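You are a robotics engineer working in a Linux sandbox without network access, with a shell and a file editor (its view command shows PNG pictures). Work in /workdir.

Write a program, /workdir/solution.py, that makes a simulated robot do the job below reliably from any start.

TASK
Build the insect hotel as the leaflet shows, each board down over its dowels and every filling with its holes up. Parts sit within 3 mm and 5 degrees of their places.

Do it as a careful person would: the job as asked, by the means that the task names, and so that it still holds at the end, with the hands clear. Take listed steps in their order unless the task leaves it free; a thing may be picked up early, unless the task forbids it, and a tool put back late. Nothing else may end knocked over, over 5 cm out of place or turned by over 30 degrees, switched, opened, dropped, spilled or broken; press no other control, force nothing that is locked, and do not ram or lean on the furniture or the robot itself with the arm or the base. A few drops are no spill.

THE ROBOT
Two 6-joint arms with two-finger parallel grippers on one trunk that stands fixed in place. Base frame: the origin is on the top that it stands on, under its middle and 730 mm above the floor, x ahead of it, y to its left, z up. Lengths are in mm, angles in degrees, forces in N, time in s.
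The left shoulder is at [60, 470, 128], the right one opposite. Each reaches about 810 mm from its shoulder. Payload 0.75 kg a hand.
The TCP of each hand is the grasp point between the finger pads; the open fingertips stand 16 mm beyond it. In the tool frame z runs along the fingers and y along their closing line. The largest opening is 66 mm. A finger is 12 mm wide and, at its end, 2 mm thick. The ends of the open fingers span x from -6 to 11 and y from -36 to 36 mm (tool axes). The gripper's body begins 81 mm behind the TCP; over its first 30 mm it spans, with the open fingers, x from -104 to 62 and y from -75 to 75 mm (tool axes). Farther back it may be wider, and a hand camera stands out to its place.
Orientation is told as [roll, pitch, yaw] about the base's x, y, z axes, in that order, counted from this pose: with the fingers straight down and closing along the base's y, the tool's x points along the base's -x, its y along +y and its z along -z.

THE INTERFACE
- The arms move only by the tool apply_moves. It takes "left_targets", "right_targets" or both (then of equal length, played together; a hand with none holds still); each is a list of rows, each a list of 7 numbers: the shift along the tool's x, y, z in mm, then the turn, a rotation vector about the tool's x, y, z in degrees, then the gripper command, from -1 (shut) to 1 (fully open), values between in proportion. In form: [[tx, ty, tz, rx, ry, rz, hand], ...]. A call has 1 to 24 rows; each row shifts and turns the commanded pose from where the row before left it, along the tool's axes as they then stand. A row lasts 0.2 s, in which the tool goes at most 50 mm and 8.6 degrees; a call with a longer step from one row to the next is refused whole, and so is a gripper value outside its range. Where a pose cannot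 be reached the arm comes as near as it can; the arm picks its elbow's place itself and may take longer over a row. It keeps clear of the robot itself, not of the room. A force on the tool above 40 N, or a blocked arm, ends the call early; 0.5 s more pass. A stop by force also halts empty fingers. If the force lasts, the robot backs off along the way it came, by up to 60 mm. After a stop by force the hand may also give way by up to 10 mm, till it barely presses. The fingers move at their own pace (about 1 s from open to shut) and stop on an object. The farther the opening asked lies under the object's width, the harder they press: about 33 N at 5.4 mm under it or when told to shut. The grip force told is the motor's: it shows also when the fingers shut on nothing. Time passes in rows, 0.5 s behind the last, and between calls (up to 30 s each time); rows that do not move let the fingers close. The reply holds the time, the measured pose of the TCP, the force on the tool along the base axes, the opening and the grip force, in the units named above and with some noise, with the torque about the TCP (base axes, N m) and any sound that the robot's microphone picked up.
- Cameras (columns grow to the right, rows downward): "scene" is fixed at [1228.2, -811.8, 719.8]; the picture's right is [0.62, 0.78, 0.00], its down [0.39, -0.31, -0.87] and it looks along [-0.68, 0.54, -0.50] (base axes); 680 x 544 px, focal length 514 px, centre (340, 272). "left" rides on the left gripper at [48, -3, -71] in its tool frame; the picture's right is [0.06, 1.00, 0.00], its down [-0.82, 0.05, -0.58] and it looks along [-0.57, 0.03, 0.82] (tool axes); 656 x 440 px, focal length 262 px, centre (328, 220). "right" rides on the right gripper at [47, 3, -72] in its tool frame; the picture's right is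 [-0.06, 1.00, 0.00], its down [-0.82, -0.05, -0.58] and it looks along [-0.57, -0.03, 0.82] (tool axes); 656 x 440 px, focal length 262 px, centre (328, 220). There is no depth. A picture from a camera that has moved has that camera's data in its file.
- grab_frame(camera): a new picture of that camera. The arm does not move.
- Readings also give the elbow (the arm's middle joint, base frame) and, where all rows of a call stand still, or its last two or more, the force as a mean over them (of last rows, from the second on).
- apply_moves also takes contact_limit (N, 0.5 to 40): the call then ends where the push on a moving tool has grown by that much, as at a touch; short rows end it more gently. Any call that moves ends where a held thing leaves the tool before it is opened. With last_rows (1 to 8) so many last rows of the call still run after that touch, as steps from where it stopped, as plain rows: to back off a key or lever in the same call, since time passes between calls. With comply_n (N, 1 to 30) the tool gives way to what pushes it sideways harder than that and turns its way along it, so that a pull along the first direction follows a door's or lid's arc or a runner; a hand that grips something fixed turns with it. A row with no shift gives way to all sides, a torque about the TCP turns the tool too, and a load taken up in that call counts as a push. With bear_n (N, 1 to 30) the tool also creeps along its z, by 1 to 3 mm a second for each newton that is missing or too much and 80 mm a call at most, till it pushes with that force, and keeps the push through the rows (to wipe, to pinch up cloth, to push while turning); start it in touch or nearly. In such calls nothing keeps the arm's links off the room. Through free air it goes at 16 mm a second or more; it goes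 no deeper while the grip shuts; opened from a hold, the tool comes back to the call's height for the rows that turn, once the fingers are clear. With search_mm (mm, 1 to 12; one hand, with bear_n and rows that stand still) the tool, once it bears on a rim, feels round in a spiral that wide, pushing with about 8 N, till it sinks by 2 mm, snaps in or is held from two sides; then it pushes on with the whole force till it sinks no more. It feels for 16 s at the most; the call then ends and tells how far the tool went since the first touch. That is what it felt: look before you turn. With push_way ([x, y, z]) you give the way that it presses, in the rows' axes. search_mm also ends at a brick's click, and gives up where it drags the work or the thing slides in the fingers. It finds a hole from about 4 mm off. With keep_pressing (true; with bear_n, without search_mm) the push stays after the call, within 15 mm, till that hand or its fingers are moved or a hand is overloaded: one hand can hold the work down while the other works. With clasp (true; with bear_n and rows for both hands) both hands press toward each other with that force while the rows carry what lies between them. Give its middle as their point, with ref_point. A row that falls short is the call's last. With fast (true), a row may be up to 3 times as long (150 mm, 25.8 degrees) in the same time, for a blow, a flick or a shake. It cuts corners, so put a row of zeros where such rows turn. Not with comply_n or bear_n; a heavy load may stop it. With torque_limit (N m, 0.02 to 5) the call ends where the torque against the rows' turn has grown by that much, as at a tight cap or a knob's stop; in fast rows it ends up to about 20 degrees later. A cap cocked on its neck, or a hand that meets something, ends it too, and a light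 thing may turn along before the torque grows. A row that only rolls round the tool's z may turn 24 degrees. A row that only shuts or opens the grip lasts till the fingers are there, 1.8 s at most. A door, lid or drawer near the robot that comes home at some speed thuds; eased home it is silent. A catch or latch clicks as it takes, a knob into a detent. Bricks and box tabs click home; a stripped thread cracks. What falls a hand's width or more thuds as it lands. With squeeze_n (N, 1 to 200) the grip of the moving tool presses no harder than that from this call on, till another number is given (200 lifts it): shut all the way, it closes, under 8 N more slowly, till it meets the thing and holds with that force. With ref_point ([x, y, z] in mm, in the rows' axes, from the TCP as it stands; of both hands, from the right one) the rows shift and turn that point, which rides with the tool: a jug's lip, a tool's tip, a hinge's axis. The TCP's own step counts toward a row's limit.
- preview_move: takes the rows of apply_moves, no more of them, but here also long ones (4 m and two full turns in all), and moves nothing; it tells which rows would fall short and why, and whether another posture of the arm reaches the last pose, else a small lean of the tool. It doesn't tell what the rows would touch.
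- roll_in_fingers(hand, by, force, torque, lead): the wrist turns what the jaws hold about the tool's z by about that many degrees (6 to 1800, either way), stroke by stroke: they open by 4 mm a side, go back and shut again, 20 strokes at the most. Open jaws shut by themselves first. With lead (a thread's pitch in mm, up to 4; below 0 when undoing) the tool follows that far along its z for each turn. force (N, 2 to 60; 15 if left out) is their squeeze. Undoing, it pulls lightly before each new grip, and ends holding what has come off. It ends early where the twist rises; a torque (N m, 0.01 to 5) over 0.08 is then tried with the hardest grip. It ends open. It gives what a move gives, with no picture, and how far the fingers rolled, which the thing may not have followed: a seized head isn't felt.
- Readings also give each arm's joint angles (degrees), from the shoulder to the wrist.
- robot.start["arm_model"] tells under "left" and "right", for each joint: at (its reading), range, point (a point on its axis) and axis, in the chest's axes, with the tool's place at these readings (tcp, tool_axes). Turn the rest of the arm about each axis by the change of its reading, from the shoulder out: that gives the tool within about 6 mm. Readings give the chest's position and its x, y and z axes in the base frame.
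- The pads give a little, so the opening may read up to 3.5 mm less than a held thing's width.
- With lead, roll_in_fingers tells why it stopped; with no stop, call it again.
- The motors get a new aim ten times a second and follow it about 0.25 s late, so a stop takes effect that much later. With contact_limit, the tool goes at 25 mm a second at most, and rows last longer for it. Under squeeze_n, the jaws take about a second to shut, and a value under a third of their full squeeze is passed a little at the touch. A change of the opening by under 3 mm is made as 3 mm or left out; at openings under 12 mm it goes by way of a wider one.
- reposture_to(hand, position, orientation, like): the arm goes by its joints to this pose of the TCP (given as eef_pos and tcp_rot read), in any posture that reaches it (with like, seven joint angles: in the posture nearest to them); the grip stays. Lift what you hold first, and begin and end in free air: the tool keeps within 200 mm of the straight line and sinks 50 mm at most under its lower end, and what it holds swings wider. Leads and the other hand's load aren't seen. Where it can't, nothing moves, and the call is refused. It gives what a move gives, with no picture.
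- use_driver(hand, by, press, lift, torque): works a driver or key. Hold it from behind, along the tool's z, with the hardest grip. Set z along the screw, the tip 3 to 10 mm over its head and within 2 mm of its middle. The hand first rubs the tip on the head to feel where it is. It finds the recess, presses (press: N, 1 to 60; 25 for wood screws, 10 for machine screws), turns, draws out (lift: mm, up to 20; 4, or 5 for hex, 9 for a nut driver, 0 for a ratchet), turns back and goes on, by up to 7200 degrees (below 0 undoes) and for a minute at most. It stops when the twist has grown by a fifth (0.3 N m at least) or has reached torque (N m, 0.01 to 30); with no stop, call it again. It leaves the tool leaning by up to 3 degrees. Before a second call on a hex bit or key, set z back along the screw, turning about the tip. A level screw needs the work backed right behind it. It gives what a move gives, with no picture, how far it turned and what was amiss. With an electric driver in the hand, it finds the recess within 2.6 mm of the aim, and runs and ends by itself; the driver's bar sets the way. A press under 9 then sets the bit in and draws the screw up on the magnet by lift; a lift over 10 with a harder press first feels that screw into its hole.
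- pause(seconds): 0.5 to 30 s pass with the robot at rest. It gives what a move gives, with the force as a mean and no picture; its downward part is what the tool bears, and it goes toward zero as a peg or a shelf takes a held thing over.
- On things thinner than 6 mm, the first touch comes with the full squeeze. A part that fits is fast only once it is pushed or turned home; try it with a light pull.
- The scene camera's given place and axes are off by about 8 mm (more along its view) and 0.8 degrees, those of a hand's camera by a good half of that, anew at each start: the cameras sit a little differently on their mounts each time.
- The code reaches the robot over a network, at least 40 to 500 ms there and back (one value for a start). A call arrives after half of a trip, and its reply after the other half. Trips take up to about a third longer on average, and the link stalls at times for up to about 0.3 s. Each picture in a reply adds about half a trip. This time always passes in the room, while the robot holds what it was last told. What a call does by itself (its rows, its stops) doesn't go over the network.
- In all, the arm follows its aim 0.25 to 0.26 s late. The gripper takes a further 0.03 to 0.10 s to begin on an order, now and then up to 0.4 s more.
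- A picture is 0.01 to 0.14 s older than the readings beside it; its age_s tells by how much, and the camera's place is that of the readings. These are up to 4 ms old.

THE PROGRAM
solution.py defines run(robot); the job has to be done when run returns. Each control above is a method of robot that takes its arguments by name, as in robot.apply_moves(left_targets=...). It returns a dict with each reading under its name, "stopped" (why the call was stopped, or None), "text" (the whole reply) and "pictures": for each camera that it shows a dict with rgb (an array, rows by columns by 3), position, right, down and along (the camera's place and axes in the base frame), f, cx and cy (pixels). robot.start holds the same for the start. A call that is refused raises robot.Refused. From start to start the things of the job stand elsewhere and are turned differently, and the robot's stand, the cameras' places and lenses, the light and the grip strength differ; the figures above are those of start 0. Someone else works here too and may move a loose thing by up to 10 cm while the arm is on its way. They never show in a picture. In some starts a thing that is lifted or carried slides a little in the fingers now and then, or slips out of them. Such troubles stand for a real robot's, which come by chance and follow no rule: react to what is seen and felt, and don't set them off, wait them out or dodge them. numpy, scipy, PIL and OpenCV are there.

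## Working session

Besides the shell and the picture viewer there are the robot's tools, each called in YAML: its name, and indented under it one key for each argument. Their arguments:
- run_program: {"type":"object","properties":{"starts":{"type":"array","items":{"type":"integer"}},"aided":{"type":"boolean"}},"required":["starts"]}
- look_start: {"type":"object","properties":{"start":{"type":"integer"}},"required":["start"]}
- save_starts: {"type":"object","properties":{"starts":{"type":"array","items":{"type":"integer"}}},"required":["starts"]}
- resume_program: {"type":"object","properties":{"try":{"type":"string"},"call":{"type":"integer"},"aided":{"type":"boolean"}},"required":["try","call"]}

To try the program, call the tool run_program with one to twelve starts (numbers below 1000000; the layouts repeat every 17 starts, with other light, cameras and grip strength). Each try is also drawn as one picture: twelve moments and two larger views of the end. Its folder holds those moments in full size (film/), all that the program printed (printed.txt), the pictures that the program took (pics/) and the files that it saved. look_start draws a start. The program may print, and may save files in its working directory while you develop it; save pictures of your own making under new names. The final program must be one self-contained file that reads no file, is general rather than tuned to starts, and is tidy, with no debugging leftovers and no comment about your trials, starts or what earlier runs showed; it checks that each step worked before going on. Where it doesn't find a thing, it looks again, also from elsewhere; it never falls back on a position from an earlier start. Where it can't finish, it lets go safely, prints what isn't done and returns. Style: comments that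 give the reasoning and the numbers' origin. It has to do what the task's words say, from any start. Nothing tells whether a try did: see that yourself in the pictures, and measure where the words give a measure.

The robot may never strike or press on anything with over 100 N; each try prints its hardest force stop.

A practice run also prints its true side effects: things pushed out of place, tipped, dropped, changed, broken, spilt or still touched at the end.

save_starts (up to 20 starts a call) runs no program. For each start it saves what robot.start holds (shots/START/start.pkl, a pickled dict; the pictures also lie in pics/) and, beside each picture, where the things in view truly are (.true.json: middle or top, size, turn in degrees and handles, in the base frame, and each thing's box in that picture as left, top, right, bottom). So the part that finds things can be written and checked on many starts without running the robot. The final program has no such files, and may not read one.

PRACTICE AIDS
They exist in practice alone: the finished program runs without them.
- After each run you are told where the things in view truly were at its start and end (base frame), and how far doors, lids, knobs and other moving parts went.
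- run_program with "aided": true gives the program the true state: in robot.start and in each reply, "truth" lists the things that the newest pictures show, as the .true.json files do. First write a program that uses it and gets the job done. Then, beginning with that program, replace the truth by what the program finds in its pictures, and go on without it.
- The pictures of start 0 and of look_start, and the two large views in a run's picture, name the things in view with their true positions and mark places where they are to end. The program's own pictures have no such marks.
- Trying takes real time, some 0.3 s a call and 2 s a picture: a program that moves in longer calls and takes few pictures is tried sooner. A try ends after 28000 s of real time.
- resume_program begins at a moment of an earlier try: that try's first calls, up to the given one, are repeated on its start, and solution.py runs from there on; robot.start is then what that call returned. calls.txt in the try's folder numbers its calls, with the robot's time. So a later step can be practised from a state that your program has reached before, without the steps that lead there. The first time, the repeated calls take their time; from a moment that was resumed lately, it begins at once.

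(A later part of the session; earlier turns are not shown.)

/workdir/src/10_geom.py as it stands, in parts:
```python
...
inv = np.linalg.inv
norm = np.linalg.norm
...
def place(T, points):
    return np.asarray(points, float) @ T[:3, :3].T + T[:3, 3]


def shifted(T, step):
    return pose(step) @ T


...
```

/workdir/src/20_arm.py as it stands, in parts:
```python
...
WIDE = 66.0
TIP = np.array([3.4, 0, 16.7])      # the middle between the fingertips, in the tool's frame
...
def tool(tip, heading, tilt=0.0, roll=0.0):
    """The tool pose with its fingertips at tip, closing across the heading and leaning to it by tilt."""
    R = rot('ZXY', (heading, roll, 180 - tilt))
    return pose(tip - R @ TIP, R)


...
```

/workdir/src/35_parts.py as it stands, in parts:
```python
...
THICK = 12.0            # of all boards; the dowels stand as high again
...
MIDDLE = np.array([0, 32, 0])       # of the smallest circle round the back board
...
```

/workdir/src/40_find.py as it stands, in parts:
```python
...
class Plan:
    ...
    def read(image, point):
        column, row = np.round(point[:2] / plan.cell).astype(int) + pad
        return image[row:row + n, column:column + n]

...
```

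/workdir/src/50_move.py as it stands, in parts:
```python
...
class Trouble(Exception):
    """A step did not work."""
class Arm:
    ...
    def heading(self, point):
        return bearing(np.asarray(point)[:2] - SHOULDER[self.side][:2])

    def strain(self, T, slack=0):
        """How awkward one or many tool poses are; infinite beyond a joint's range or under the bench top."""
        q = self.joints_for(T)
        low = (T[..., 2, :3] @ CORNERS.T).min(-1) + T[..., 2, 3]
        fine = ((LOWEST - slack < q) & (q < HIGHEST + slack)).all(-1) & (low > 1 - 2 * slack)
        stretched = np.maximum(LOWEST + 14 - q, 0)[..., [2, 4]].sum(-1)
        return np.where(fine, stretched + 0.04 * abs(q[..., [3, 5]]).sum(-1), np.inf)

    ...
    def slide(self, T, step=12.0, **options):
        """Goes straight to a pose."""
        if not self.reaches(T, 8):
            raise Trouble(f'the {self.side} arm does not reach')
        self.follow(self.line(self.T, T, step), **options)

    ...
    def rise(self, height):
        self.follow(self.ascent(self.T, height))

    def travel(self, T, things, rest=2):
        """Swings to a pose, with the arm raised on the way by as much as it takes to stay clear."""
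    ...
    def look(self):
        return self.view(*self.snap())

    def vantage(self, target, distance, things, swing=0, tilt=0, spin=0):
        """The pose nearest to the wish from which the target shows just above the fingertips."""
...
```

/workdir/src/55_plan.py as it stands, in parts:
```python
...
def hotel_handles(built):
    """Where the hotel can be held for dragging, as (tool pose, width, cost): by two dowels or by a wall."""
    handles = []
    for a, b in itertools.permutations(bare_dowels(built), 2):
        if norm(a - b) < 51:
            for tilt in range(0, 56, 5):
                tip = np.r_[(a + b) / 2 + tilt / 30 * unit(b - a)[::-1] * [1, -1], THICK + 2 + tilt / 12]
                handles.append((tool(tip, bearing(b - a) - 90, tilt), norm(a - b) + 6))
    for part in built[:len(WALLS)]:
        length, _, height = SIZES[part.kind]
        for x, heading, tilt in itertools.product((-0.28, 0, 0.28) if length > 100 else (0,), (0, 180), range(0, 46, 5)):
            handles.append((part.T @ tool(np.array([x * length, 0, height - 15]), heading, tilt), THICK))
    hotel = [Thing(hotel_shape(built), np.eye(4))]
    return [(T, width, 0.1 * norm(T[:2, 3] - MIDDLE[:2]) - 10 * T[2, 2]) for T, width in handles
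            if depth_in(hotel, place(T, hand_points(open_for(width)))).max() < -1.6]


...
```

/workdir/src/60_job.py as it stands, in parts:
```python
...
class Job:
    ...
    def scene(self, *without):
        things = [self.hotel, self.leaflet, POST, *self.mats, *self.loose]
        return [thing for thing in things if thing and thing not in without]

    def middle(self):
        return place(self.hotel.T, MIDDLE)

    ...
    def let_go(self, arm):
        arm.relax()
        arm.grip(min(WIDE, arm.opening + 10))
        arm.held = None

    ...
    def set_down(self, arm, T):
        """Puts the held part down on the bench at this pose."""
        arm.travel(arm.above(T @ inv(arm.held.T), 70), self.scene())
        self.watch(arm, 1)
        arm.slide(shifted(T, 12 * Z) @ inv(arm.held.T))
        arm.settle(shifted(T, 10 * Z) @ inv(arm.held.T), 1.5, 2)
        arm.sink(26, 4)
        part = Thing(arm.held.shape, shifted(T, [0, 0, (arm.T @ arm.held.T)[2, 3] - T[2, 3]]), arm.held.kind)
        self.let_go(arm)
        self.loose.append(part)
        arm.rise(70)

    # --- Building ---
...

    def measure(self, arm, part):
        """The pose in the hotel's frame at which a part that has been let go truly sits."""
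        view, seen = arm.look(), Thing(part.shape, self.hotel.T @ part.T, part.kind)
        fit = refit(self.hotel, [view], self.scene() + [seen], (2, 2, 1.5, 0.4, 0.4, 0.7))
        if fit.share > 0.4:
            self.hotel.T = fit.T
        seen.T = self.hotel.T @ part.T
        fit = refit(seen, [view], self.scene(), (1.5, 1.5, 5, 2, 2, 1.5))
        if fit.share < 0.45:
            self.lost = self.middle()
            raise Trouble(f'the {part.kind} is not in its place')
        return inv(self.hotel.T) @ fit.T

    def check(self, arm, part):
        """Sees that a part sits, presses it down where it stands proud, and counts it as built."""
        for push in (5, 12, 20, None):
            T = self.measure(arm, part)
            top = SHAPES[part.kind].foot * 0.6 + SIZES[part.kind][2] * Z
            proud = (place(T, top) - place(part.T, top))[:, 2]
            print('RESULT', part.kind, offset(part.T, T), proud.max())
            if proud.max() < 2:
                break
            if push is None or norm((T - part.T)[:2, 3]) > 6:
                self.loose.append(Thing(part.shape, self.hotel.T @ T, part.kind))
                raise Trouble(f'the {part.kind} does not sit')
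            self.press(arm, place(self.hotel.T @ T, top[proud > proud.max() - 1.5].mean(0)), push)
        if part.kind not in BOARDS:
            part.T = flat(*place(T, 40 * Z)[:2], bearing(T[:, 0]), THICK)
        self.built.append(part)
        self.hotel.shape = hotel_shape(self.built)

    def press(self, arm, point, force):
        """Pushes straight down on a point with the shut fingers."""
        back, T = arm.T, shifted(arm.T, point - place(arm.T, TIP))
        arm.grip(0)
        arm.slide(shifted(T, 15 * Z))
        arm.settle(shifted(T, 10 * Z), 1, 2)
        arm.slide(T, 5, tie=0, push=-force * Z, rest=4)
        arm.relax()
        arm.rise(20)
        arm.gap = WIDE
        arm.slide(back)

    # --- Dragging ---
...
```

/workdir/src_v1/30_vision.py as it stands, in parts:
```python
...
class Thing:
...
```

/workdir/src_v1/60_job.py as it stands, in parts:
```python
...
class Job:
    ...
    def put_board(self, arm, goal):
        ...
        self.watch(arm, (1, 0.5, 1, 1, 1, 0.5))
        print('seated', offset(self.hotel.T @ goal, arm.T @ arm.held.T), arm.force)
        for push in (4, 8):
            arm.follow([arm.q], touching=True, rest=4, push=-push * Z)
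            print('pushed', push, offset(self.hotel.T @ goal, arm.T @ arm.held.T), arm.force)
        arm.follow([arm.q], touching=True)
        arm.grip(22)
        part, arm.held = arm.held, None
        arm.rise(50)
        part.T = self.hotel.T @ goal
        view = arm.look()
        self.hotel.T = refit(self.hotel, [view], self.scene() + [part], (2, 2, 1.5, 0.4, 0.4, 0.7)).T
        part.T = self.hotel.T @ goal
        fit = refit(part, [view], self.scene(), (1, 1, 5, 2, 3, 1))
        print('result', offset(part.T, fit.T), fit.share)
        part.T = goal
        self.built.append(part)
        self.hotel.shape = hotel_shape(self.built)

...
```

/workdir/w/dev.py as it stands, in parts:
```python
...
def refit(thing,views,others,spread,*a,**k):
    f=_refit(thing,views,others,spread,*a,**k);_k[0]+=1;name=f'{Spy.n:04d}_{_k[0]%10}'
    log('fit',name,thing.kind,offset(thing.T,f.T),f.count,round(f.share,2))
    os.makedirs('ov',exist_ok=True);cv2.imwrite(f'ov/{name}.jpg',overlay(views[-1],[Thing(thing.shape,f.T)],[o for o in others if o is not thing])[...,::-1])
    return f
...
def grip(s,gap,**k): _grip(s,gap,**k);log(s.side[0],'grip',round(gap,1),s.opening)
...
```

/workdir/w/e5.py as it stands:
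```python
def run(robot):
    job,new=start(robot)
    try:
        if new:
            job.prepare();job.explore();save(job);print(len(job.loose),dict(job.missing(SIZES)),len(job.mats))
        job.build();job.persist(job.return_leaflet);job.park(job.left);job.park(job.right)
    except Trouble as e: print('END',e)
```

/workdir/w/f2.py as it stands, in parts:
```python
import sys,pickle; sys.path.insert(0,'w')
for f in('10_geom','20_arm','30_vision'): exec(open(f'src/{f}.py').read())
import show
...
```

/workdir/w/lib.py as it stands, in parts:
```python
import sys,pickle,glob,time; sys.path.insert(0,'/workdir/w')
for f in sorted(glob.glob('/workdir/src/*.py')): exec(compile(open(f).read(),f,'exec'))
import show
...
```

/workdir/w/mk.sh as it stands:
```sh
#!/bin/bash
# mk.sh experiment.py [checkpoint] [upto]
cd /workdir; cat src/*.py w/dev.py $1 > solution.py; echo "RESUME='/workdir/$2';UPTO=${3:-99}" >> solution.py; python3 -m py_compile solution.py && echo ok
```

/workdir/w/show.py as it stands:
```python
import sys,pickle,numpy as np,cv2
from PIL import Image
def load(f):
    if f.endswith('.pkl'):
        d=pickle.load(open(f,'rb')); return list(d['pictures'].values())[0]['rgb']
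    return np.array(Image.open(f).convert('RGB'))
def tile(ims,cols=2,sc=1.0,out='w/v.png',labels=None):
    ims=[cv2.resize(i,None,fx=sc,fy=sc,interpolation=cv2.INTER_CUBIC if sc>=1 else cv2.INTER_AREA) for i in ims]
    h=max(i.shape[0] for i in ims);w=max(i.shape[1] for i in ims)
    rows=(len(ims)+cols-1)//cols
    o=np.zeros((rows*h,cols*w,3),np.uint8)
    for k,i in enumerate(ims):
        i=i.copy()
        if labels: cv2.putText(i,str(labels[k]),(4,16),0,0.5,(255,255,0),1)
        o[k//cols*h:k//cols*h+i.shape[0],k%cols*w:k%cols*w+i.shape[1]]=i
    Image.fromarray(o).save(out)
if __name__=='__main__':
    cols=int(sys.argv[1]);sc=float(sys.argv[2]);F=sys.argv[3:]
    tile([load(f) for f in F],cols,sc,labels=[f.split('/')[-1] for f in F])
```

```bash
cd /workdir && cat /tmp/mall.txt; grep "STEP\|TAKE\|AIM\|sink\|>>\|TEXT" runs/020_start1/log.txt | cut -c1-170
```

```text
0 10 <Hl 9/9 t20 w32> si45 <Hl 25/25 t20 w56> si20 cr21 cr26/5 di20 di26 <Hl 12/12 t25 w12> ce20 lo6 sh26 <Hl 7/7 t40 w12> bl29 bl20 br25 br20~ br20~ br25 re21 re20 re20 re20 lo29
1 7 <Hr 7/7 t15 w32> si20 si20 cr20 cr20/5 di20 di20 ce20 lo21 sh21 <Hr 8/8 t0 w12> bl24 bl20 br34 br34 re24 re21 re43 re20~ re20 lo28
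2 6 si20 <Hr 12/12 t20 w32> si21 cr20 cr20 di21 di20 ce20 lo20 sh5 <Ll 31/31 t32 w3> bl21 bl38/15 br21 br36 re20 re30 re35 re44/5 lo25 <Ll 31/31 t32 w3>
3 8 <Hr 6/6 t5 w32> si20 si20 cr35 cr10/5 di20 di21 ce20 lo20 sh20 <Hr 12/12 t5 w12> bl20 bl24 br35 br30 re20 re20 re41 re41~ re20 lo44
4 7 si20 <Hr 13/13 t5 w32> si20 cr21 cr21 di21 di21 ce21 lo21 sh5 <Ll 29/29 t32 w3> bl20 bl44 br21 br45/5 re20 re20 re20 re46 lo36 <Ll 29/29 t32 w3>
6 6 si25 <Hr 14/14 t40 w32> si35 cr20 cr25/15 di20 di30/5 ce20 lo20 <Hr 10/10 t35 w12> sh31/10 <Lr 3/3 t35 w3> <Hr 6/6 t35 w12> bl40 bl47/-15~ bl20 br25 br35 re40 re37 re49~ re40 (none) lo31 <Lr 3/3 t35 w3>
7 6 <Hr 7/7 t10 w32> si21 si20 cr20 cr20 di21 di21 ce20 lo6 sh26 <Ll 34/34 t32 w3> bl36 bl37 br21 br25 re40 re30 re35 re29 lo30/-10 <Ll 33/33 t32 w3>
8 6 si20 <Hr 9/9 t5 w32> si26 cr21 cr20 di21 di21 ce21 lo21 sh20 <Ll 33/33 t32 w3> bl41 bl20 br26 br41~ br25 re25 re19 re19 re41~ re20 lo30 <Ll 33/33 t32 w3>
9 10 <Hl 7/7 t45 w32> si20 si35 cr45 cr15/21 di31 di31/5 ce21 lo21 sh20/10 <Hr 7/7 t15 w12> bl40 bl20 br34 br22 re25 re20 re19 re10~ re56/21~ re20 lo29
10 7 <Hr 9/9 t35 w32> si6 <Hr 10/10 t20 w32> si35 cr21 cr10/21 di20 di26/5 <Hr 13/13 t35 w12> ce21 lo5 sh20/10 <Hr 9/9 t25 w12> bl40 bl20 br40 br51 re25 re24 re19 re43 !!the log cannot be brought to its place
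11 7 <Hr 7/7 t10 w32> si20 si46 cr19 cr20 di21 di20 ce21 lo6 sh20 <Ll 28/28 t32 w3> <Hr 11/11 t15 w12> bl21 bl31 br26 br41 re25 re21 re25 re50/-5~ re20 lo30 <Ll 29/29 t32 w3>
12 6 <Hr 5/5 t25 w32> si20 si40 cr40 cr20/15 di35 di35 ce20 lo15 sh20/5 <Ll 5/5 t43 w3> <Hr 6/6 t15 w12> bl39 bl20 br35 br45/5 re25 re23 re46 re43 lo29 <Lr 5/5 t43 w3>
13 7 <Hr 8/8 t15 w32> si20 si20 cr21 cr20 di21 di20 ce20 lo5 sh20 <Ll 31/31 t32 w3> bl36 bl30 br20 br40/15 re35 re24 re45 re41~ re25 lo30 <Ll 31/31 t32 w3>
14 8 <Hr 17/17 t50 w46> si20 si31 cr20 cr10/10 di20 di25 ce26 lo21 <Hr 11/11 t45 w12> sh30 <Hr 7/7 t20 w12> bl29 bl20 br34 br15/5 re20 re20 re19 re26 lo29
15 7 <Hr 15/15 t30 w56> si19 si20 cr20 cr15/5 di20 di20 ce25 lo20 <Hr 12/12 t35 w12> sh20 <Hr 7/7 t30 w12> bl25 bl19 br30 br50~ br20 re18 re21 re19 re47/-21 lo29
16 7 <Hr 3/3 t5 w32> si20 si30 cr35 cr20 di25 di21 ce20 lo20 sh20 <Hr 5/5 t10 w12> bl45 bl31/-5 br34 br33 re30 re24 re46/-21 re20/-5~ re20 lo31
[118 0s] STEP advance 2
[118 0s] TAKE cross [ 488.3 -417.1    6.6] [ 0. -0.  1.] grip 84 [-25.   0.  40.] way [ 0.   0.3 -0.9] skew 0 fam 12
[130 269s] AIM foot [-1.2 -2.6 81.8] up [1.7 0.3] yaw -0.1 max 83.5
[132 271s] AIM foot [ 2.1 -0.3 57.3] up [-0.9 -0.3] yaw -0.4 max 58.2
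[138 282s] r sink 16.0 False [ 0.3 -0.2 -6.   0.2 -0.3  0.1] F [7.4 3.1 0.5]
[140 284s] AIM foot [-1.5 -0.8 63.2] up [0.6 0. ] yaw 0.2 max 63.8
[147 296s] r sink 16.0 True [  0.4  -1.5 -18.4  -0.1   0.1  -0. ] F [4.  2.4 1.5]
[148 296s] AIM foot [ 0.7 -0.5 41.1] up [-0.7 -0. ] yaw 0.3 max 41.9
[150 298s] AIM foot [ 1.7 -0.4 17.5] up [0.3 0. ] yaw 0.4 max 17.9
[156 310s] r sink 12.0 True [  0.8   0.6 -11.1   0.4  -0.1  -0.3] F [ 2.1 -0.4  2.5]
[157 310s] AIM foot [ 1.9 -0.2  6.1] up [ 0.8 -0.1] yaw 0.2 max 6.8
[162 316s] >> RESULT cross [-0.9 -0.4  0.7 -0.   0.3  0.1] 0.8821916578426396
[162 316s] STEP advance 3
[162 316s] TAKE cross [ 655.6 -427.    12. ] [-0.  0.  1.] grip 75 [-25.   0.  40.] way [ 0.   0.1 -1. ] skew 5 fam 3
[173 335s] AIM foot [-1.1 -2.7 75. ] up [1.1 1.2] yaw 0.2 max 76.3
[175 337s] AIM foot [-0.1  0.8 62.7] up [-0.4 -0.5] yaw 0.0 max 63.2
[182 350s] r sink 16.0 True [ -1.   -1.  -18.1  -0.1   0.2  -0.2] F [3.2 1.7 1.7]
[183 350s] AIM foot [-1.3 -1.5 40.4] up [ 1.2 -0.3] yaw -0.5 max 41.7
[185 352s] AIM foot [-0.3 -0.1 19. ] up [-0.4 -0. ] yaw 0.1 max 19.5
[191 364s] r sink 12.0 True [  0.9  -1.2 -10.3  -0.1   0.   -0.1] F [1.6 1.4 2.1]
[192 364s] AIM foot [-0.9  0.1  4.2] up [ 0.1 -0.2] yaw -0.1 max 4.4
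[197 369s] >> RESULT cross [-0.3 -0.2  2.8 -0.2 -0.3  0.1] 2.959897415191662
[206 384s] >> RESULT cross [-0.2 -0.   2.7 -0.  -0.3  0.1] 2.842412013798935
[215 398s] >> RESULT cross [-0.4 -0.1  2.8  0.  -0.2  0.1] 2.888283684563291
[224 413s] >> RESULT cross [-0.2 -0.1  2.7  0.  -0.3  0.1] 2.9029555400565528
[224 413s] >> TROUBLE 3 the cross does not sit
[227 419s] TAKE cross [ 497.5 -128.7   14.1] [-0. -0.  1.] grip 75 [-25.   0.  40.] way [ 0.   0.1 -1. ] skew 0 fam 3
[238 440s] AIM foot [ 4.1 -0.4 79. ] up [-0.  -0.4] yaw -0.2 max 79.1
[240 442s] AIM foot [-4.5 -4.3 63.6] up [0.8 0.4] yaw -0.4 max 64.4
[247 455s] r sink 16.0 True [  0.6   0.1 -17.2  -0.1   0.1  -0.1] F [0.6 0.9 3.3]
[248 455s] AIM foot [-0.2 -0.7 41.9] up [ 0.  -0.2] yaw -0.1 max 42.0
[250 457s] AIM foot [ 0.6  0.5 18.2] up [0.4 0.1] yaw -0.1 max 18.6
[256 469s] r sink 12.0 True [-0.3  0.2 -9.6 -0.  -0.  -0.1] F [ 1.6 -0.1  2.9]
[257 469s] AIM foot [-1.1 -0.5  4.7] up [0.5 0. ] yaw -0.1 max 5.2
[262 475s] >> RESULT cross [-0.2 -0.1  2.7  0.3 -0.2  0.1] 2.864146517668928
[271 489s] >> RESULT cross [-0.2 -0.2  2.4  0.2 -0.1  0.1] 2.4937364463447125
[280 503s] >> RESULT cross [-0.3 -0.1  2.4  0.2 -0.   0.1] 2.4155562416034257
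[289 518s] >> RESULT cross [-0.1 -0.3  2.2  0.1 -0.2  0.1] 2.2824681954336796
[289 518s] >> TROUBLE 3 the cross does not sit
[292 523s] TAKE cross [ 496.5 -129.2   13.8] [-0. -0.  1.] grip 84 [-25.   0.  40.] way [ 0.   0.3 -0.9] skew 0 fam 12
[303 544s] AIM foot [ 2.9 -1.5 80.8] up [-0.4 -0.1] yaw -0.0 max 81.3
[305 546s] AIM foot [-1.4 -2.6 60.2] up [0.5 0.4] yaw -0.1 max 60.8
[312 558s] r sink 16.0 True [  0.2  -0.  -15.4  -0.2   0.2  -0.2] F [1.2 0.1 2.7]
[313 558s] AIM foot [-1.1 -0.3 42.8] up [-0.1  0. ] yaw -0.1 max 42.8
[315 560s] AIM foot [-0.3  2.  19.7] up [ 0.2 -0. ] yaw -0.4 max 19.9
[319 568s] r sink 12.0 False [ 1.2  0.2 -3.7  0.6 -0.5 -0.4] F [ 1.9 -3.4 16.9]
[321 569s] AIM foot [-2.7  1.2 13.4] up [ 2.2 -0.8] yaw -0.5 max 15.7
[327 581s] r sink 12.0 False [ 0.5  0.7 -2.3  0.5 -0.5 -0.4] F [-0.3 -2.9 16.7]
[329 582s] AIM foot [-4.2  1.9 18.2] up [ 2.2 -0.6] yaw 0.3 max 20.6
[335 594s] r sink 12.0 True [  0.5   1.5 -12.   -0.1  -0.    0.2] F [ 0.8 -1.8  4.1]
[336 594s] AIM foot [-0.7  0.4  3. ] up [-0.7  0.6] yaw 0.6 max 3.7
[341 599s] >> RESULT cross [-0.4 -0.2  1.9  0.   0.1  0.2] 1.964090329910178
[341 599s] STEP advance 4
[341 599s] TAKE divider [ 485.6 -286.8    9.3] [-0.  0.  1.] grip 84 [ 0.  0. 40.] way [ 0.   0.3 -0.9] skew 0 fam 12
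[352 619s] AIM foot [ 3.4  2.5 84. ] up [ 0.6 -0.6] yaw -0.3 max 84.4
[354 621s] AIM foot [-0.6 -4.3 57.3] up [-0.2  0.7] yaw 0.0 max 57.6
[361 634s] r sink 16.0 True [  0.5  -1.6 -16.4   0.    0.1   0.1] F [1.6 0.7 3. ]
[362 634s] AIM foot [ 0.1  0.8 42.6] up [-0.1 -0.7] yaw -0.1 max 43.0
[364 636s] AIM foot [ 0.3  2.6 17.7] up [ 0.2 -1. ] yaw 0.3 max 18.2
[370 648s] r sink 12.0 True [ -0.4   1.6 -12.    0.2  -0.1   0. ] F [2.4 1.9 2.8]
[371 648s] AIM foot [-0.   1.6  2.5] up [-0.8  0.2] yaw 0.1 max 2.7
[376 654s] >> RESULT divider [-1.2  0.2  2.7 -0.1  0.1 -0.6] 2.7364446876162702
[384 665s] >> RESULT divider [-1.   0.3  2.1  0.2  0.2 -0.4] 2.1551369965630016
[392 677s] >> RESULT divider [-0.6 -0.1  1.8 -0.2  0.  -0.2] 1.7777917320940304
[392 677s] STEP advance 5
[392 677s] TAKE divider [ 595.4 -290.2    9.2] [-0.  0.  1.] grip 84 [ 0.  0. 40.] way [ 0.   0.3 -0.9] skew 0 fam 12
[403 700s] AIM foot [ 2.3 -0.6 79.4] up [1.6 0.5] yaw -0.2 max 79.8
[405 702s] AIM foot [-0.7  1.7 63.9] up [-0.6 -0.3] yaw -0.5 max 64.1
[412 715s] r sink 16.0 True [  0.5   0.2 -15.9   0.1  -0.   -0.1] F [0.8 0.8 1.8]
[413 715s] AIM foot [-0.5  2.9 42.8] up [0.2 0.1] yaw -0.5 max 42.8
[415 717s] AIM foot [-0.1  0.7 18.7] up [0.3 1. ] yaw 0.2 max 19.2
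[421 729s] r sink 12.0 True [  0.4   0.1 -11.5   0.1  -0.1  -0.1] F [0.1 2.2 3.4]
[422 729s] AIM foot [-0.   0.1  3.4] up [-0.2  0.2] yaw 0.2 max 3.5
[427 735s] >> RESULT divider [-0.5  0.1  3.6 -0.5 -0.6 -0.3] 3.8139108647526854
[436 748s] >> RESULT divider [-0.5  0.1  1.3 -0.1  0.6 -0.4] 1.4944502414866037
[436 748s] STEP advance 6
[436 748s] TAKE ceiling [ 531.4 -420.5    7.8] [-0. -0.  1.] grip 84 [-38.   0.  40.] way [ 0.   0.4 -0.9] skew 0 fam 12
[448 772s] AIM foot [-3.2 -4.6 83.6] up [0.9 1.6] yaw -0.3 max 84.9
[450 774s] AIM foot [ 2.6  5.8 58.5] up [-0.4 -0.4] yaw 0.1 max 59.0
[457 787s] r sink 16.0 True [ -0.1  -0.1 -14.8  -0.    0.1   0.1] F [0.9 1.8 2. ]
[458 787s] AIM foot [ 0.7  5.  42.8] up [-0.2 -0.3] yaw 0.1 max 43.1
[460 789s] AIM foot [-0.8 -0.3 18.4] up [ 0.2 -0. ] yaw -0.1 max 18.6
[466 800s] r sink 12.0 True [  0.5   0.2 -12.5   0.1   0.1  -0.1] F [ 0.6 -0.1  1.4]
[467 800s] AIM foot [-1.5 -0.2  3.1] up [ 0.1 -0.1] yaw -0.2 max 3.3
[472 806s] >> RESULT ceiling [-1.5  0.3  1.  -0.   0.2  0.1] 1.087282787867963
[472 806s] STEP advance 7
[472 806s] TAKE long roof [ 444.8 -411.6    2.7] [-0. -0.  1.] grip 84 [-31.1   0.   49. ] way [ 0.   0.3 -0.9] skew 0 fam 12
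[484 830s] AIM foot [-0.7 -2.6 79. ] up [1.4 0.1] yaw -0.8 max 80.2
[486 832s] AIM foot [ 0.2  3.4 58.4] up [-0.5 -0.4] yaw 0.0 max 59.1
[492 843s] r sink 16.0 True [ -0.4   0.3 -16.1   0.1   0.1  -0. ] F [0.5 1.  1.1]
[493 843s] AIM foot [-1.1  2.5 42.4] up [0.4 0.1] yaw -0.2 max 42.9
[495 845s] AIM foot [-1.5 -1.8 18.8] up [-0.2 -0.1] yaw 0.1 max 19.0
[500 854s] r sink 12.0 True [ -0.4  -0.8 -11.7   0.1  -0.1  -0.2] F [0.4 0.3 2.3]
[501 854s] AIM foot [-0.1  0.9  4.1] up [ 0.5 -0.1] yaw -0.4 max 4.5
[506 860s] >> RESULT long roof [ 0.9  0.2 -0.9  0.2  0.2  0. ] -0.7086135621842544
[506 860s] STEP advance 8
[506 860s] TAKE short roof [ 616.2 -421.     6.8] [-0. -0.  1.] grip 84 [-24.8   0.   49. ] way [ 0.   0.3 -0.9] skew 0 fam 12
[517 882s] AIM foot [-0.   3.4 77.2] up [1.8 1.5] yaw 0.5 max 77.7
[519 884s] AIM foot [ 1.6 -0.9 66.1] up [ 0.1 -0.7] yaw -0.2 max 66.8
[528 899s] r sink 25.0 True [  1.   -0.8 -24.4  -0.   -0.   -0.2] F [1.  0.5 2.6]
[529 899s] AIM foot [ 3.3 -1.6 41.4] up [-0.1 -0.1] yaw -0.3 max 41.5
[531 902s] AIM foot [-0.  -1.  17.9] up [-0.1 -0.2] yaw -0.2 max 18.0
[537 913s] r sink 12.0 True [  0.3  -0.3 -12.2  -0.   -0.   -0. ] F [-0.2  0.8  2.6]
[538 913s] AIM foot [-1.1  0.8  3.1] up [-0.4  0. ] yaw -0.2 max 3.4
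[543 919s] >> RESULT short roof [-0.3  0.6  0.2  0.3  0.2  0.2] 0.4022826692739727
[543 919s] >> END UPTO
```

```bash
cd /workdir && grep "fit 019[0-9]\|fit 0376\|fit 0427\|fit 0472" runs/020_start1/log.txt | cut -c1-150; python3 w/show.py 2 1 $(ls runs/020_start1/ov/0197_* runs/020_start1/ov/0427_* )
```

```text
[192 364s] fit 0192_7 cross [-0.3  0.   0.4 -0.  -0.2  0. ] 53 0.96
[192 364s] fit 0192_8 hotel [ 0.2 -0.   0.1 -0.  -0.1  0. ] 340 0.76
[197 369s] fit 0197_9 hotel [-0.3 -0.   0.1 -0.1  0.1  0. ] 462 0.85
[197 369s] fit 0197_0 cross [-0.3 -0.2  2.8 -0.2 -0.3  0.1] 84 0.96
[376 654s] fit 0376_7 hotel [-0.4 -0.4  0.1  0.1  0.1 -0. ] 299 0.86
[376 654s] fit 0376_8 divider [-1.2  0.2  2.7 -0.1  0.1 -0.6] 68 0.99
[427 735s] fit 0427_5 hotel [ 1.1 -2.7  0.1 -0.3 -0.  -0.3] 379 0.77
[427 735s] fit 0427_6 divider [-0.5  0.1  3.6 -0.5 -0.6 -0.3] 105 0.94
[472 806s] fit 0472_1 hotel [ 0.5 -0.6 -0.3  0.1  0.2 -0.2] 479 0.78
[472 806s] fit 0472_2 ceiling [-1.5  0.3  1.  -0.   0.2  0.1] 173 0.82
```

View /workdir/w/v.png

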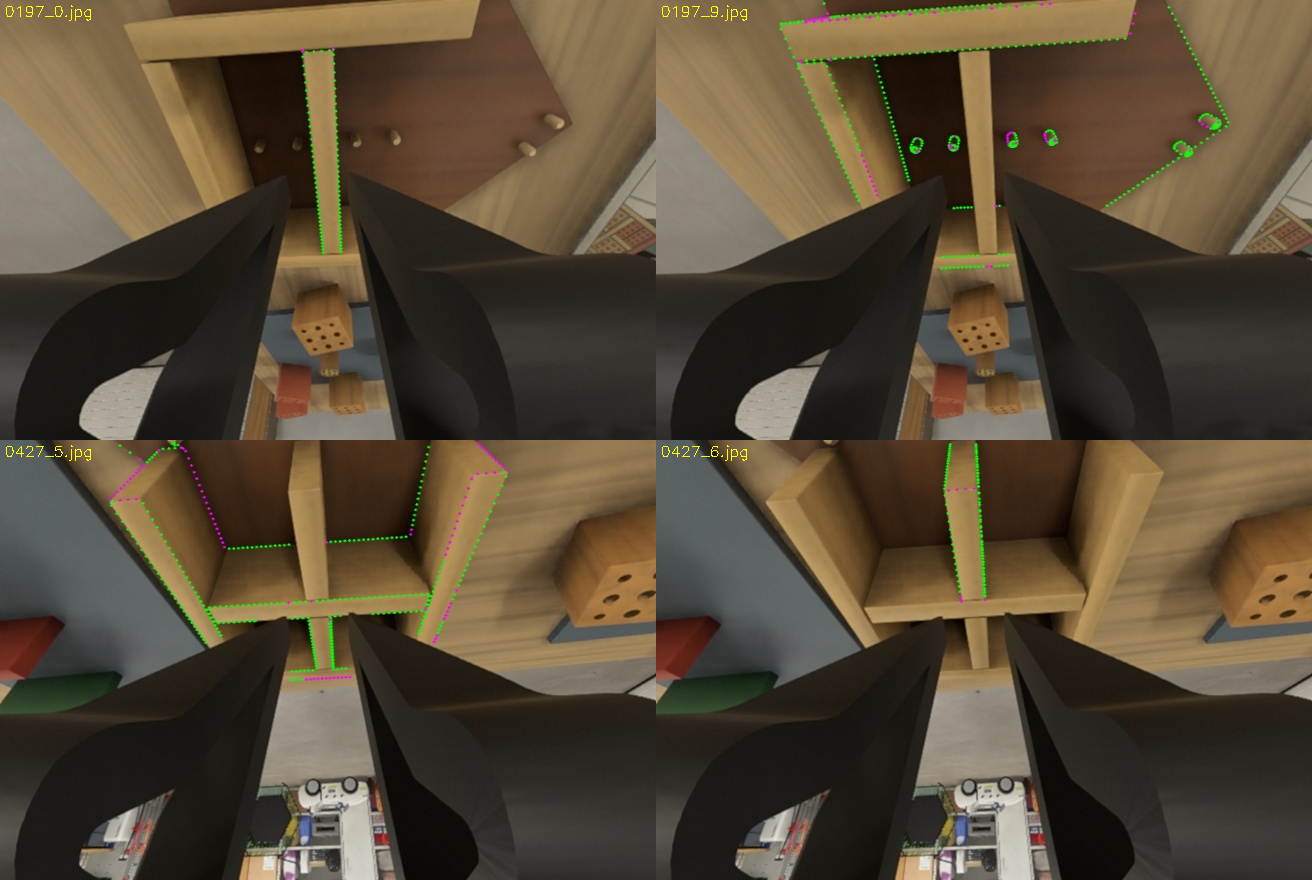

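```bash
cd /workdir && cat > w/ed.py <<'E'
def sub(f,a,b):
    f='/workdir/src/'+{'J':'60_job','P':'55_plan','M':'50_move','F':'40_find','V':'30_vision','K':'35_parts','A':'20_arm','G':'10_geom'}.get(f,f)+'.py'
    s=open(f).read();assert s.count(a)==1,(f,s.count(a),a);open(f,'w').write(s.replace(a,b))
def between(f,a,b,new):
    f='/workdir/src/'+{'J':'60_job','P':'55_plan','M':'50_move','F':'40_find','V':'30_vision','K':'35_parts','A':'20_arm','G':'10_geom'}.get(f,f)+'.py'
    s=open(f).read();assert s.count(a)==1,(f,s.count(a),a);i=s.index(a);j=s.index(b,i+1) if b else len(s);open(f,'w').write(s[:i]+new+s[j:])
E
python3 - <<'E'
exec(open('w/ed.py').read())
between('J',"    def measure(self, arm, part):","    def check(",'''    def overlook(self, arm, target, hiding=()):
        """Two pictures of the hotel from either side, with their cameras placed by the hotel itself."""
        views, things = [], self.scene() + list(hiding)
        for swing in (55, -55):
            T = arm.vantage(target, 170, things, swing, 18)
            if T is not None:
                arm.travel(T, things)
                view = arm.look()
                fit = refit(self.hotel, [view], things, (3, 3, 2, 0.4, 0.4, 0.7))
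                if fit.share < 0.4:
                    raise Trouble('the hotel is not where it was')
                view.T = inv(fit.T) @ view.T
                views.append(view)
                self.hotel.T = fit.T
        return views

    def measure(self, arm, part):
        """The pose in the hotel's frame at which a part that has been let go truly sits."""
        seen = Thing(part.shape, self.hotel.T @ part.T, part.kind)
        views = self.overlook(arm, place(seen.T, 50 * Z), [seen])
        fit = refit(part, views, [Thing(self.hotel.shape, np.eye(4))], (1.5, 1.5, 5, 2, 2, 1.5))
        if fit.share < 0.45:
            self.lost = self.middle()
            raise Trouble(f'the {part.kind} is not in its place')
        return fit.T

''')
sub('J','''        back, T = arm.T, shifted(arm.T, point - place(arm.T, TIP))
        arm.grip(0)
        arm.slide(shifted(T, 15 * Z))
''','''        poses = np.array([tool(point, arm.heading(point), tilt) for tilt in range(0, 50, 5)])
        T = poses[(arm.strain(poses) + arm.strain(shifted(poses, 30 * Z)) + np.arange(len(poses))).argmin()]
        arm.gap = 0
        arm.travel(shifted(T, 30 * Z), self.scene())
''')
sub('J','''        arm.rise(20)
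        arm.gap = WIDE
        arm.slide(back)
''','''        arm.rise(50)
        arm.gap = WIDE
''')
sub('J','''        self.let_go(arm)
        arm.rise(55)
''','''        self.let_go(arm)
        arm.rise(55)
        arm.gap = WIDE
''')
sub('P',"0.1 * norm(T[:2, 3] - MIDDLE[:2]) - 10 * T[2, 2])","0.1 * norm(T[:2, 3] - MIDDLE[:2]) - 10 * T[2, 2] + 500 * (width != THICK))")
E
w/mk.sh w/e5.py runs/020_start1/ck0543.pk 18
```

```text
ok
```

resume_program:
  try: "020_start1"
  call: 543

```text
start 1: the program ran to its end; ended at 2900 s after 1156 calls; force stops 0; side effects: none; picture: runs/021_start1/film.png
truly, at the start (base frame, mm): hotel back board middle [515.0, -78.0, 12.0], turned 85.0 degrees; hotel side board middle [573.0, -426.0, 37.0], turned 88.0 degrees; hotel side board middle [405.0, -420.0, 37.0], turned 88.0 degrees; hotel cross board middle [489.0, -423.0, 37.0], turned 88.0 degrees; hotel cross board middle [657.0, -429.0, 37.0], turned 88.0 degrees; hotel divider middle [596.0, -294.0, 37.0], turned 88.0 degrees; hotel divider middle [486.0, -290.0, 37.0], turned 88.0 degrees; hotel ceiling board middle [531.0, -424.0, 37.0], turned 88.0 degrees; long roof board middle [447.0, -421.0, 41.0], turned 88.0 degrees; short roof board middle [615.0, -427.0, 41.0], turned 88.0 degrees; drilled nest block middle [538.0, 75.0, 31.0], turned 101.0 degrees; drilled nest block middle [542.0, 331.0, 34.0], turned 97.0 degrees; clay nest brick middle [646.0, 347.0, 34.0], turned -156.0 degrees; clay nest brick middle [623.0, 264.0, 34.0], turned 150.0 degrees; reed bundle middle [352.0, 261.0, 13.0], turned -83.0 degrees; reed bundle middle [546.0, 160.0, 34.0], turned -97.0 degrees
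truly, at the end (base frame, mm): hotel back board middle [406.0, -77.0, 12.0], turned 120.0 degrees; hotel side board middle [417.0, 6.0, 40.0], turned 30.0 degrees; hotel side board middle [484.0, -108.0, 40.0], turned 30.0 degrees; hotel cross board middle [502.0, -21.0, 40.0], turned 120.0 degrees; hotel cross board middle [446.0, -54.0, 40.0], turned 120.0 degrees; hotel divider middle [417.0, -71.0, 40.0], turned 30.0 degrees; hotel divider middle [474.0, -37.0, 40.0], turned 30.0 degrees; hotel ceiling board middle [388.0, -87.0, 40.0], turned 120.0 degrees; long roof board middle [370.0, -146.0, 44.0], turned -15.0 degrees; short roof board middle [329.0, -68.0, 44.0], turned 75.0 degrees; drilled nest block middle [491.0, -66.0, 37.0], turned 120.0 degrees; drilled nest block middle [496.0, -69.0, 92.0], turned 121.0 degrees; clay nest brick middle [646.0, 347.0, 34.0], turned -156.0 degrees; clay nest brick middle [623.0, 264.0, 34.0], turned 150.0 degrees; reed bundle middle [352.0, 261.0, 13.0], turned -83.0 degrees; reed bundle middle [546.0, 160.0, 34.0], turned -97.0 degrees
TROUBLE 9 the block does not go in
TROUBLE 9 the block does not go in
RESULT block [ 0.4  0.2  5.6  0.7  0.6 -0.6] 5.975797904292193
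RESULT block [ 0.3  0.2  5.6  0.7  0.6 -0.6] 5.919151885887885
RESULT block [ 0.3  0.3  5.6  0.8  0.7 -0.6] 6.010207573054771
RESULT block [ 0.3 -0.3  5.8 -1.   1.   0.5] 6.327733759966733
TROUBLE 9 the block does not sit
TROUBLE 9 the block does not go in
TROUBLE 9 the block does not go in
TROUBLE 9 the block does not go in
TROUBLE 9 the block does not go in
TROUBLE 9 the block does not go in
TROUBLE 9 the block is not in its place
TROUBLE 9 the block cannot be brought to its place
TROUBLE 9 the block cannot be brought to its place
TROUBLE 9 the block cannot be brought to its place
TROUBLE 9 the block cannot be brought to its place
TROUBLE 9 the block cannot be brought to its place
END the block cannot be brought to its place
```

```bash
cd /workdir && grep "STEP\|TAKE\|AIM\|sink\|>>\|TEXT\|drag" runs/021_start1/log.txt | cut -c1-150 | head -120
```

```text
[543 0s] STEP clear_leaflet 9
[543 0s] STEP bring_hotel 9
[552 936s] r drag 2 [ 458. -113.   68.] err [ 2.1 -0.7  0.8  0.   0.  -0.2] dq [-22  25 -61   4  36  -1] F [10.6  7.3 -0.2] op 10.8 
[553 938s] r drag 2 [ 438. -103.   68.] err [ 3.4 -1.4  0.9 -0.3 -0.6 -0.6] dq [-12  10 -36 -68   2  59] F [7.7 7.2 0.2] op 10.8 
[554 939s] r drag 2 [420. -86.  69.] err [ 4.1 -2.4  1.9 -0.7 -0.1 -0.7] dq [ -30   46 -120  -55  112   52] F [-5.6 -7.9  0.2] op 10.8 
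[555 941s] r drag 2 [415. -66.  68.] err [ 2.9 -3.3  1.1 -0.7  0.  -0.3] dq [-30  29 -73 -42  97   2] F [ -6.9 -10.2   0.3] op 10.8 
[556 942s] r drag 1 [415. -64.  68.] err [ 2.6 -2.7  1.  -0.3 -0.2 -0.5] dq [-29  -3 -14 -30  27  24] F [8.3 6.3 1.3] op 10.8 
[561 948s] STEP advance 9
[561 948s] TAKE block [535.4  83.    1.8] [ 0.  -0.2  1. ] grip 270 [ 0.  0. 40.] way [ 0.1 -0.4 -0.9] skew 0 fam 14
[576 982s] AIM foot [-6.3  2.6 87.4] up [-0.   0.1] yaw -0.0 max 87.5
[578 984s] AIM foot [ 2.9 -0.4 57.5] up [-0.1 -0.4] yaw -0.6 max 57.7
[584 996s] l sink 16.0 False [ 2.5 -2.3 -3.2 -0.8 -0.4  0.3] F [ 0.2 -0.8  7.5]
[586 997s] AIM foot [ 0.5 -1.1 59.8] up [-0.5  0.3] yaw 0.4 max 60.1
[591 1008s] l sink 16.0 False [ 0.7 -0.9 -0.4 -0.2 -0.2 -0. ] F [ 1.5 -2.5  2.1]
[593 1009s] AIM foot [ 2.  -1.5 59.3] up [-0.4  0.1] yaw 0.6 max 59.5
[600 1022s] l sink 16.0 False [ 1.4 -2.9 -7.4 -0.9 -0.6 -0.1] F [ 3.7 -4.7 10.2]
[602 1023s] AIM foot [ 0.5 -1.4 57.3] up [-0.8  0.5] yaw 0.6 max 57.9
[608 1035s] l sink 16.0 False [ 0.8 -2.4 -4.7 -0.8 -0.5  0.1] F [ 4.8 -5.   8. ]
[610 1036s] AIM foot [ 1.1 -4.1 62.2] up [-1.   0.3] yaw 0.8 max 62.8
[617 1049s] l sink 16.0 False [ 1.3 -2.5 -7.5 -1.1 -0.7 -0. ] F [ 5.5 -7.5  9.3]
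[619 1050s] AIM foot [ 6.  -0.4 57.9] up [-6.3  0.5] yaw 0.3 max 61.1
[625 1062s] l sink 16.0 False [ 0.3 -0.6 -5.1 -0.4 -0.3  0.1] F [ 1.6 -1.8  5.8]
[627 1063s] AIM foot [ 3.7 -4.6 61.3] up [-2.6 -0.1] yaw 0.7 max 62.4
[633 1075s] l sink 16.0 False [ 0.3 -1.  -3.7 -0.7 -0.4 -0. ] F [ 3.1 -3.8  7.1]
[635 1076s] AIM foot [-0.4  1.8 59.7] up [0.  0.4] yaw -0.2 max 59.9
[641 1088s] l sink 16.0 False [ 0.7 -2.  -2.6 -0.9 -0.5  0.1] F [ 2.4 -3.3  8.3]
[643 1089s] AIM foot [ 1.7 -3.5 61.9] up [-1.7  0.1] yaw 1.2 max 62.8
[649 1101s] l sink 16.0 False [ 1.4 -1.7 -4.2 -0.8 -0.3  0.2] F [ 1.4 -2.   5.7]
[651 1102s] AIM foot [-0.7  1.8 63.7] up [0.7 0.3] yaw 0.6 max 64.2
[656 1112s] l sink 16.0 False [ 0.7 -1.  -0.3 -0.6 -0.2  0. ] F [ 2.4 -1.9  5.1]
[658 1114s] AIM foot [-0.2 -3.8 61.5] up [-0.8  0.1] yaw 0.4 max 61.9
[664 1125s] l sink 16.0 False [ 1.1 -0.3 -3.4 -0.7 -0.4 -0. ] F [ 0.3 -1.1  7.2]
[666 1127s] AIM foot [-0.3 -3.  60.5] up [-0.4  0.2] yaw 0.2 max 60.7
[672 1138s] l sink 16.0 False [ 1.5 -1.8 -2.7 -0.9 -0.4  0.2] F [ 0.7 -1.8  6.4]
[674 1140s] AIM foot [ 0.6 -2.  63.9] up [0.4 0.4] yaw 0.7 max 64.2
[680 1151s] l sink 16.0 False [ 1.4 -1.8 -1.5 -0.6 -0.7  0.3] F [ 0.3 -0.8  6.4]
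[682 1153s] AIM foot [-0.9 -1.2 62.7] up [0.5 0.2] yaw 0.7 max 63.0
[688 1164s] l sink 16.0 False [ 1.3 -1.2 -2.6 -0.4 -0.5 -0.1] F [-1.7  0.4  6.4]
[688 1164s] >> TROUBLE 9 the block does not go in
[700 1186s] l sink 26 False [ -0.1  -0.9 -14.7  -0.5  -0.5   0. ] F [ 1.7  3.8 13.1]
[705 1195s] TAKE block [590.  460.   -3.7] [0. 0. 1.] grip 270 [ 0.  0. 40.] way [-0.  -0.6 -0.8] skew 0 fam 14
[717 1224s] AIM foot [-1.  -6.2 76. ] up [-0.6  1.6] yaw 0.0 max 77.0
[719 1226s] AIM foot [ 1.4 -2.  55.2] up [-0.7 -0.3] yaw -0.0 max 55.6
[724 1236s] l sink 16.0 False [ 0.8  0.2  0.2 -0.  -0.1  0.1] F [-3.9  4.4  1.6]
[726 1237s] AIM foot [ 0.8 -2.9 64.4] up [0.2 0.5] yaw 0.7 max 64.8
[733 1250s] l sink 16.0 False [ 1.8 -1.  -7.7 -0.9 -0.8 -0. ] F [ 2.9 -5.4 13.1]
[735 1251s] AIM foot [ 2.4 -2.5 62.4] up [-1.7  0.2] yaw 0.6 max 63.3
[742 1264s] l sink 16.0 False [ 2.2 -1.4 -6.8 -1.  -0.9 -0.3] F [ 3.  -4.9 11.9]
[744 1266s] AIM foot [ 0.9 -0.3 60.5] up [-1.1  0.6] yaw -0.2 max 61.2
[750 1276s] l sink 16.0 False [ 1.9 -3.6 -9.  -1.1 -0.9 -0.2] F [ 8.3 -9.6 10.7]
[752 1278s] AIM foot [ 7.6 -2.4 60.6] up [-8.8  0.4] yaw 0.0 max 64.9
[758 1290s] l sink 16.0 False [ 0.2 -1.8 -4.7 -0.7 -0.6 -0.2] F [ 3.7 -3.4  7.2]
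[760 1291s] AIM foot [ 0.4 -1.7 62.5] up [-1.5  0.2] yaw 0.8 max 63.3
[766 1303s] l sink 16.0 False [ 0.3 -1.2 -5.4 -0.9 -0.1  0.2] F [ 2.2 -1.9  7.8]
[768 1304s] AIM foot [ 1.6 -4.8 62.4] up [-0.9 -0.1] yaw 0.5 max 62.8
[774 1316s] l sink 16.0 False [ 1.  -1.  -3.2 -0.9 -0.3  0.2] F [ 1.7 -1.9  8. ]
[776 1317s] AIM foot [ 1.1 -1.5 62.7] up [-0.3  0.4] yaw 0.8 max 63.0
[782 1329s] l sink 16.0 False [ 0.3 -0.6 -4.7 -0.8 -0.7 -0.2] F [ 2.2 -4.   8.5]
[784 1330s] AIM foot [ 1.4 -0.  59.6] up [-0.1  0. ] yaw -0.3 max 59.6
[789 1340s] l sink 16.0 False [ 0.9 -2.  -2.8 -1.1 -0.9 -0. ] F [ 3.4 -2.   9.5]
[791 1341s] AIM foot [ 1.5 -4.  61.1] up [-1.3 -0.1] yaw 0.6 max 61.8
[797 1353s] l sink 16.0 False [ 1.  -1.2 -2.5 -0.9 -0.3  0.2] F [ 2.  -3.6  7. ]
[799 1354s] AIM foot [-0.4 -2.  62.5] up [0.2 0.3] yaw 0.3 max 62.7
[804 1364s] l sink 16.0 False [ 0.9 -1.2 -2.6 -0.5 -0.6 -0.1] F [-0.4  1.5  7. ]
[806 1365s] AIM foot [ 0.3 -0.3 61.4] up [-0.2  0.4] yaw 0.4 max 61.7
[812 1376s] l sink 16.0 False [ 0.  -1.5 -5.  -0.9 -0.   0.3] F [ 5.1 -4.3  9.3]
[814 1378s] AIM foot [ 1.9 -3.7 61.4] up [-0.9 -0.1] yaw 0.2 max 61.8
[820 1389s] l sink 16.0 False [ 2.  -1.8 -3.9 -0.6 -0.5  0. ] F [-1.1  0.   4.8]
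[822 1391s] AIM foot [ 3.5  1.3 52.6] up [-1.5 -0.3] yaw -0.6 max 53.4
[828 1402s] l sink 16.0 False [ 0.1 -1.  -5.  -0.6  0.1  0.2] F [-3.   2.8  4.7]
[828 1402s] >> TROUBLE 9 the block does not go in
[838 1421s] l sink 26 False [  1.2  -1.1 -13.6  -0.4  -0.6  -0.3] F [-2.6  1.3  7.1]
[843 1429s] TAKE block [590.  460.   -2.4] [0. 0. 1.] grip 270 [ 0.  0. 40.] way [-0.  -0.6 -0.8] skew 0 fam 14
[853 1453s] AIM foot [-2.9 -6.7 73.3] up [-0.3  1.6] yaw 0.5 max 74.2
[855 1455s] AIM foot [ 3.5 -0.9 57.6] up [-0.4 -0.2] yaw 0.1 max 57.9
[862 1468s] l sink 16.0 True [ -0.    0.7 -12.8  -0.3  -0.2  -0.1] F [  9.2 -10.7   0.4]
[863 1468s] AIM foot [-1.5 -0.4 43.9] up [ 0.5 -0.1] yaw -0.1 max 44.2
[871 1480s] >> RESULT block [ 0.4  0.2  5.6  0.7  0.6 -0.6] 5.975797904292193
[880 1496s] >> RESULT block [ 0.3  0.2  5.6  0.7  0.6 -0.6] 5.919151885887885
[890 1514s] >> RESULT block [ 0.3  0.3  5.6  0.8  0.7 -0.6] 6.010207573054771
[900 1533s] >> RESULT block [ 0.3 -0.3  5.8 -1.   1.   0.5] 6.327733759966733
[900 1533s] >> TROUBLE 9 the block does not sit
[903 1538s] TAKE block [535.6 336.8   6.5] [0. 0. 1.] grip 362 [ 0.  0. 40.] way [ 0.1 -0.6 -0.8] skew 0 fam 14
[913 1560s] AIM foot [-4.5  1.2 81.7] up [0.3 0.8] yaw -0.5 max 82.2
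[915 1562s] AIM foot [ 2.5 -2.  54.6] up [-0.9 -0.5] yaw -0.5 max 55.3
[921 1574s] l sink 16.0 False [ 2.4 -1.9 -4.1 -0.5 -0.7 -0.2] F [ 1.3 -3.1  6.9]
[923 1575s] AIM foot [-3.  -3.1 79. ] up [0.4 0.6] yaw 0.7 max 79.4
[928 1585s] l sink 16.0 False [ 1.1 -1.5 -0.2 -0.5 -0.2  0. ] F [ 2.  -3.6  7.7]
[930 1586s] AIM foot [ 0.1 -2.7 63.2] up [-0.7  0.6] yaw 0.5 max 63.8
[936 1598s] l sink 16.0 False [ 1.5 -2.2 -2.9 -0.8 -0.5  0.2] F [ 4.  -5.1 10.4]
[938 1599s] AIM foot [ 0.5 -1.4 63.1] up [-0.4  0.3] yaw 0.3 max 63.4
[944 1611s] l sink 16.0 False [ 1.5 -2.  -2.8 -0.9 -0.5  0. ] F [ 2.8 -3.1  8.3]
[946 1612s] AIM foot [ 2.3 -2.8 63.4] up [-1.9 -0. ] yaw 0.4 max 64.3
[952 1624s] l sink 16.0 False [ 1.8 -1.  -5.1 -0.7 -0.4  0. ] F [ 5.  -5.9  9.7]
[954 1625s] AIM foot [ 0.5 -3.5 62.1] up [-0.6  0.2] yaw 0.1 max 62.5
[960 1637s] l sink 16.0 False [ 1.5 -1.7 -3.7 -0.9 -0.3 -0. ] F [ 2.4 -3.5  9.6]
[962 1638s] AIM foot [ 1.1  0.8 62.4] up [-2.9  0.1] yaw 0.3 max 63.8
[968 1650s] l sink 16.0 False [ 0.4 -1.6 -4.4 -0.9 -0.5  0.1] F [ 5.2 -5.3  9.6]
[970 1651s] AIM foot [ 3.8 -4.  60.2] up [-1.3  0.1] yaw 0.6 max 60.9
[977 1664s] l sink 16.0 False [ 0.6 -0.9 -7.2 -0.9 -0.3  0.1] F [ 3.3 -4.8  9.2]
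[979 1665s] AIM foot [ 1.8  1.  60.8] up [-3.1  0.4] yaw 0.0 max 62.4
[983 1673s] l sink 16.0 False [ 0.5 -2.  -4.5 -0.7 -0.4  0.1] F [ 2.8 -4.1  7.8]
[985 1674s] AIM foot [ 1.7 -3.2 55.6] up [-0.6 -0. ] yaw 0.3 max 55.9
[992 1687s] l sink 16.0 False [ 1.1 -1.7 -7.4 -0.8 -0.4  0.2] F [ 0.3 -0.7  6.5]
[994 1688s] AIM foot [ 1.3 -3.6 64.5] up [-1.   0.3] yaw 0.5 max 65.1
[1000 1700s] l sink 16.0 False [ 2.  -1.3 -4.5 -0.4 -0.2  0.4] F [-2.1  1.8  3.7]
[1002 1701s] AIM foot [-1.  -0.3 64.3] up [0.6 0.7] yaw 0.7 max 64.9
[1008 1713s] l sink 16.0 False [ 0.3 -1.5 -2.6 -0.7 -0.1  0.1] F [ 0.9 -0.7  6.9]
[1010 1714s] AIM foot [-0.2 -4.7 61.7] up [-0.3  0.4] yaw 0.3 max 62.0
[1017 1728s] l sink 16.0 False [  1.3  -0.7 -10.6  -0.7  -0.1   0.2] F [ 1.2 -0.7  6.8]
[1019 1729s] AIM foot [-0.5 -3.1 59. ] up [-0.9  0.2] yaw 0.1 max 59.5
[1025 1740s] l sink 16.0 False [ 1.2 -1.5 -2.3 -0.5 -0.3  0.5] F [-1.5  1.3  6.8]
[1025 1740s] >> TROUBLE 9 the block does not go in
[1036 1761s] l sink 26 False [ -0.1  -0.1 -13.2   0.1  -0.1   0.1] F [0.5 1.4 6.7]
[1041 1769s] TAKE block [590.  455.   -3.1] [0. 0. 1.] grip 366 [-0.  0. 40.] way [-0.  -0.7 -0.7] skew 0 fam 18
[1051 1793s] AIM foot [ 3.4  1.5 67.8] up [-1.8  1.5] yaw 0.2 max 69.3
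[1053 1795s] AIM foot [-1.4 -4.9 63.8] up [0.7 0.1] yaw 0.7 max 64.2
[1058 1804s] l sink 16.0 False [ 1.6 -1.7 -3.9 -0.5 -0.5  0. ] F [ 1.3 -1.5  7.2]
[1060 1806s] AIM foot [-0.2  0.8 61.1] up [-0.9  0.2] yaw 0.3 max 61.6
[1067 1819s] l sink 16.0 False [ 1.3 -1.7 -9.5 -0.6 -0.3 -0.2] F [-0.6  1.   5.9]
```

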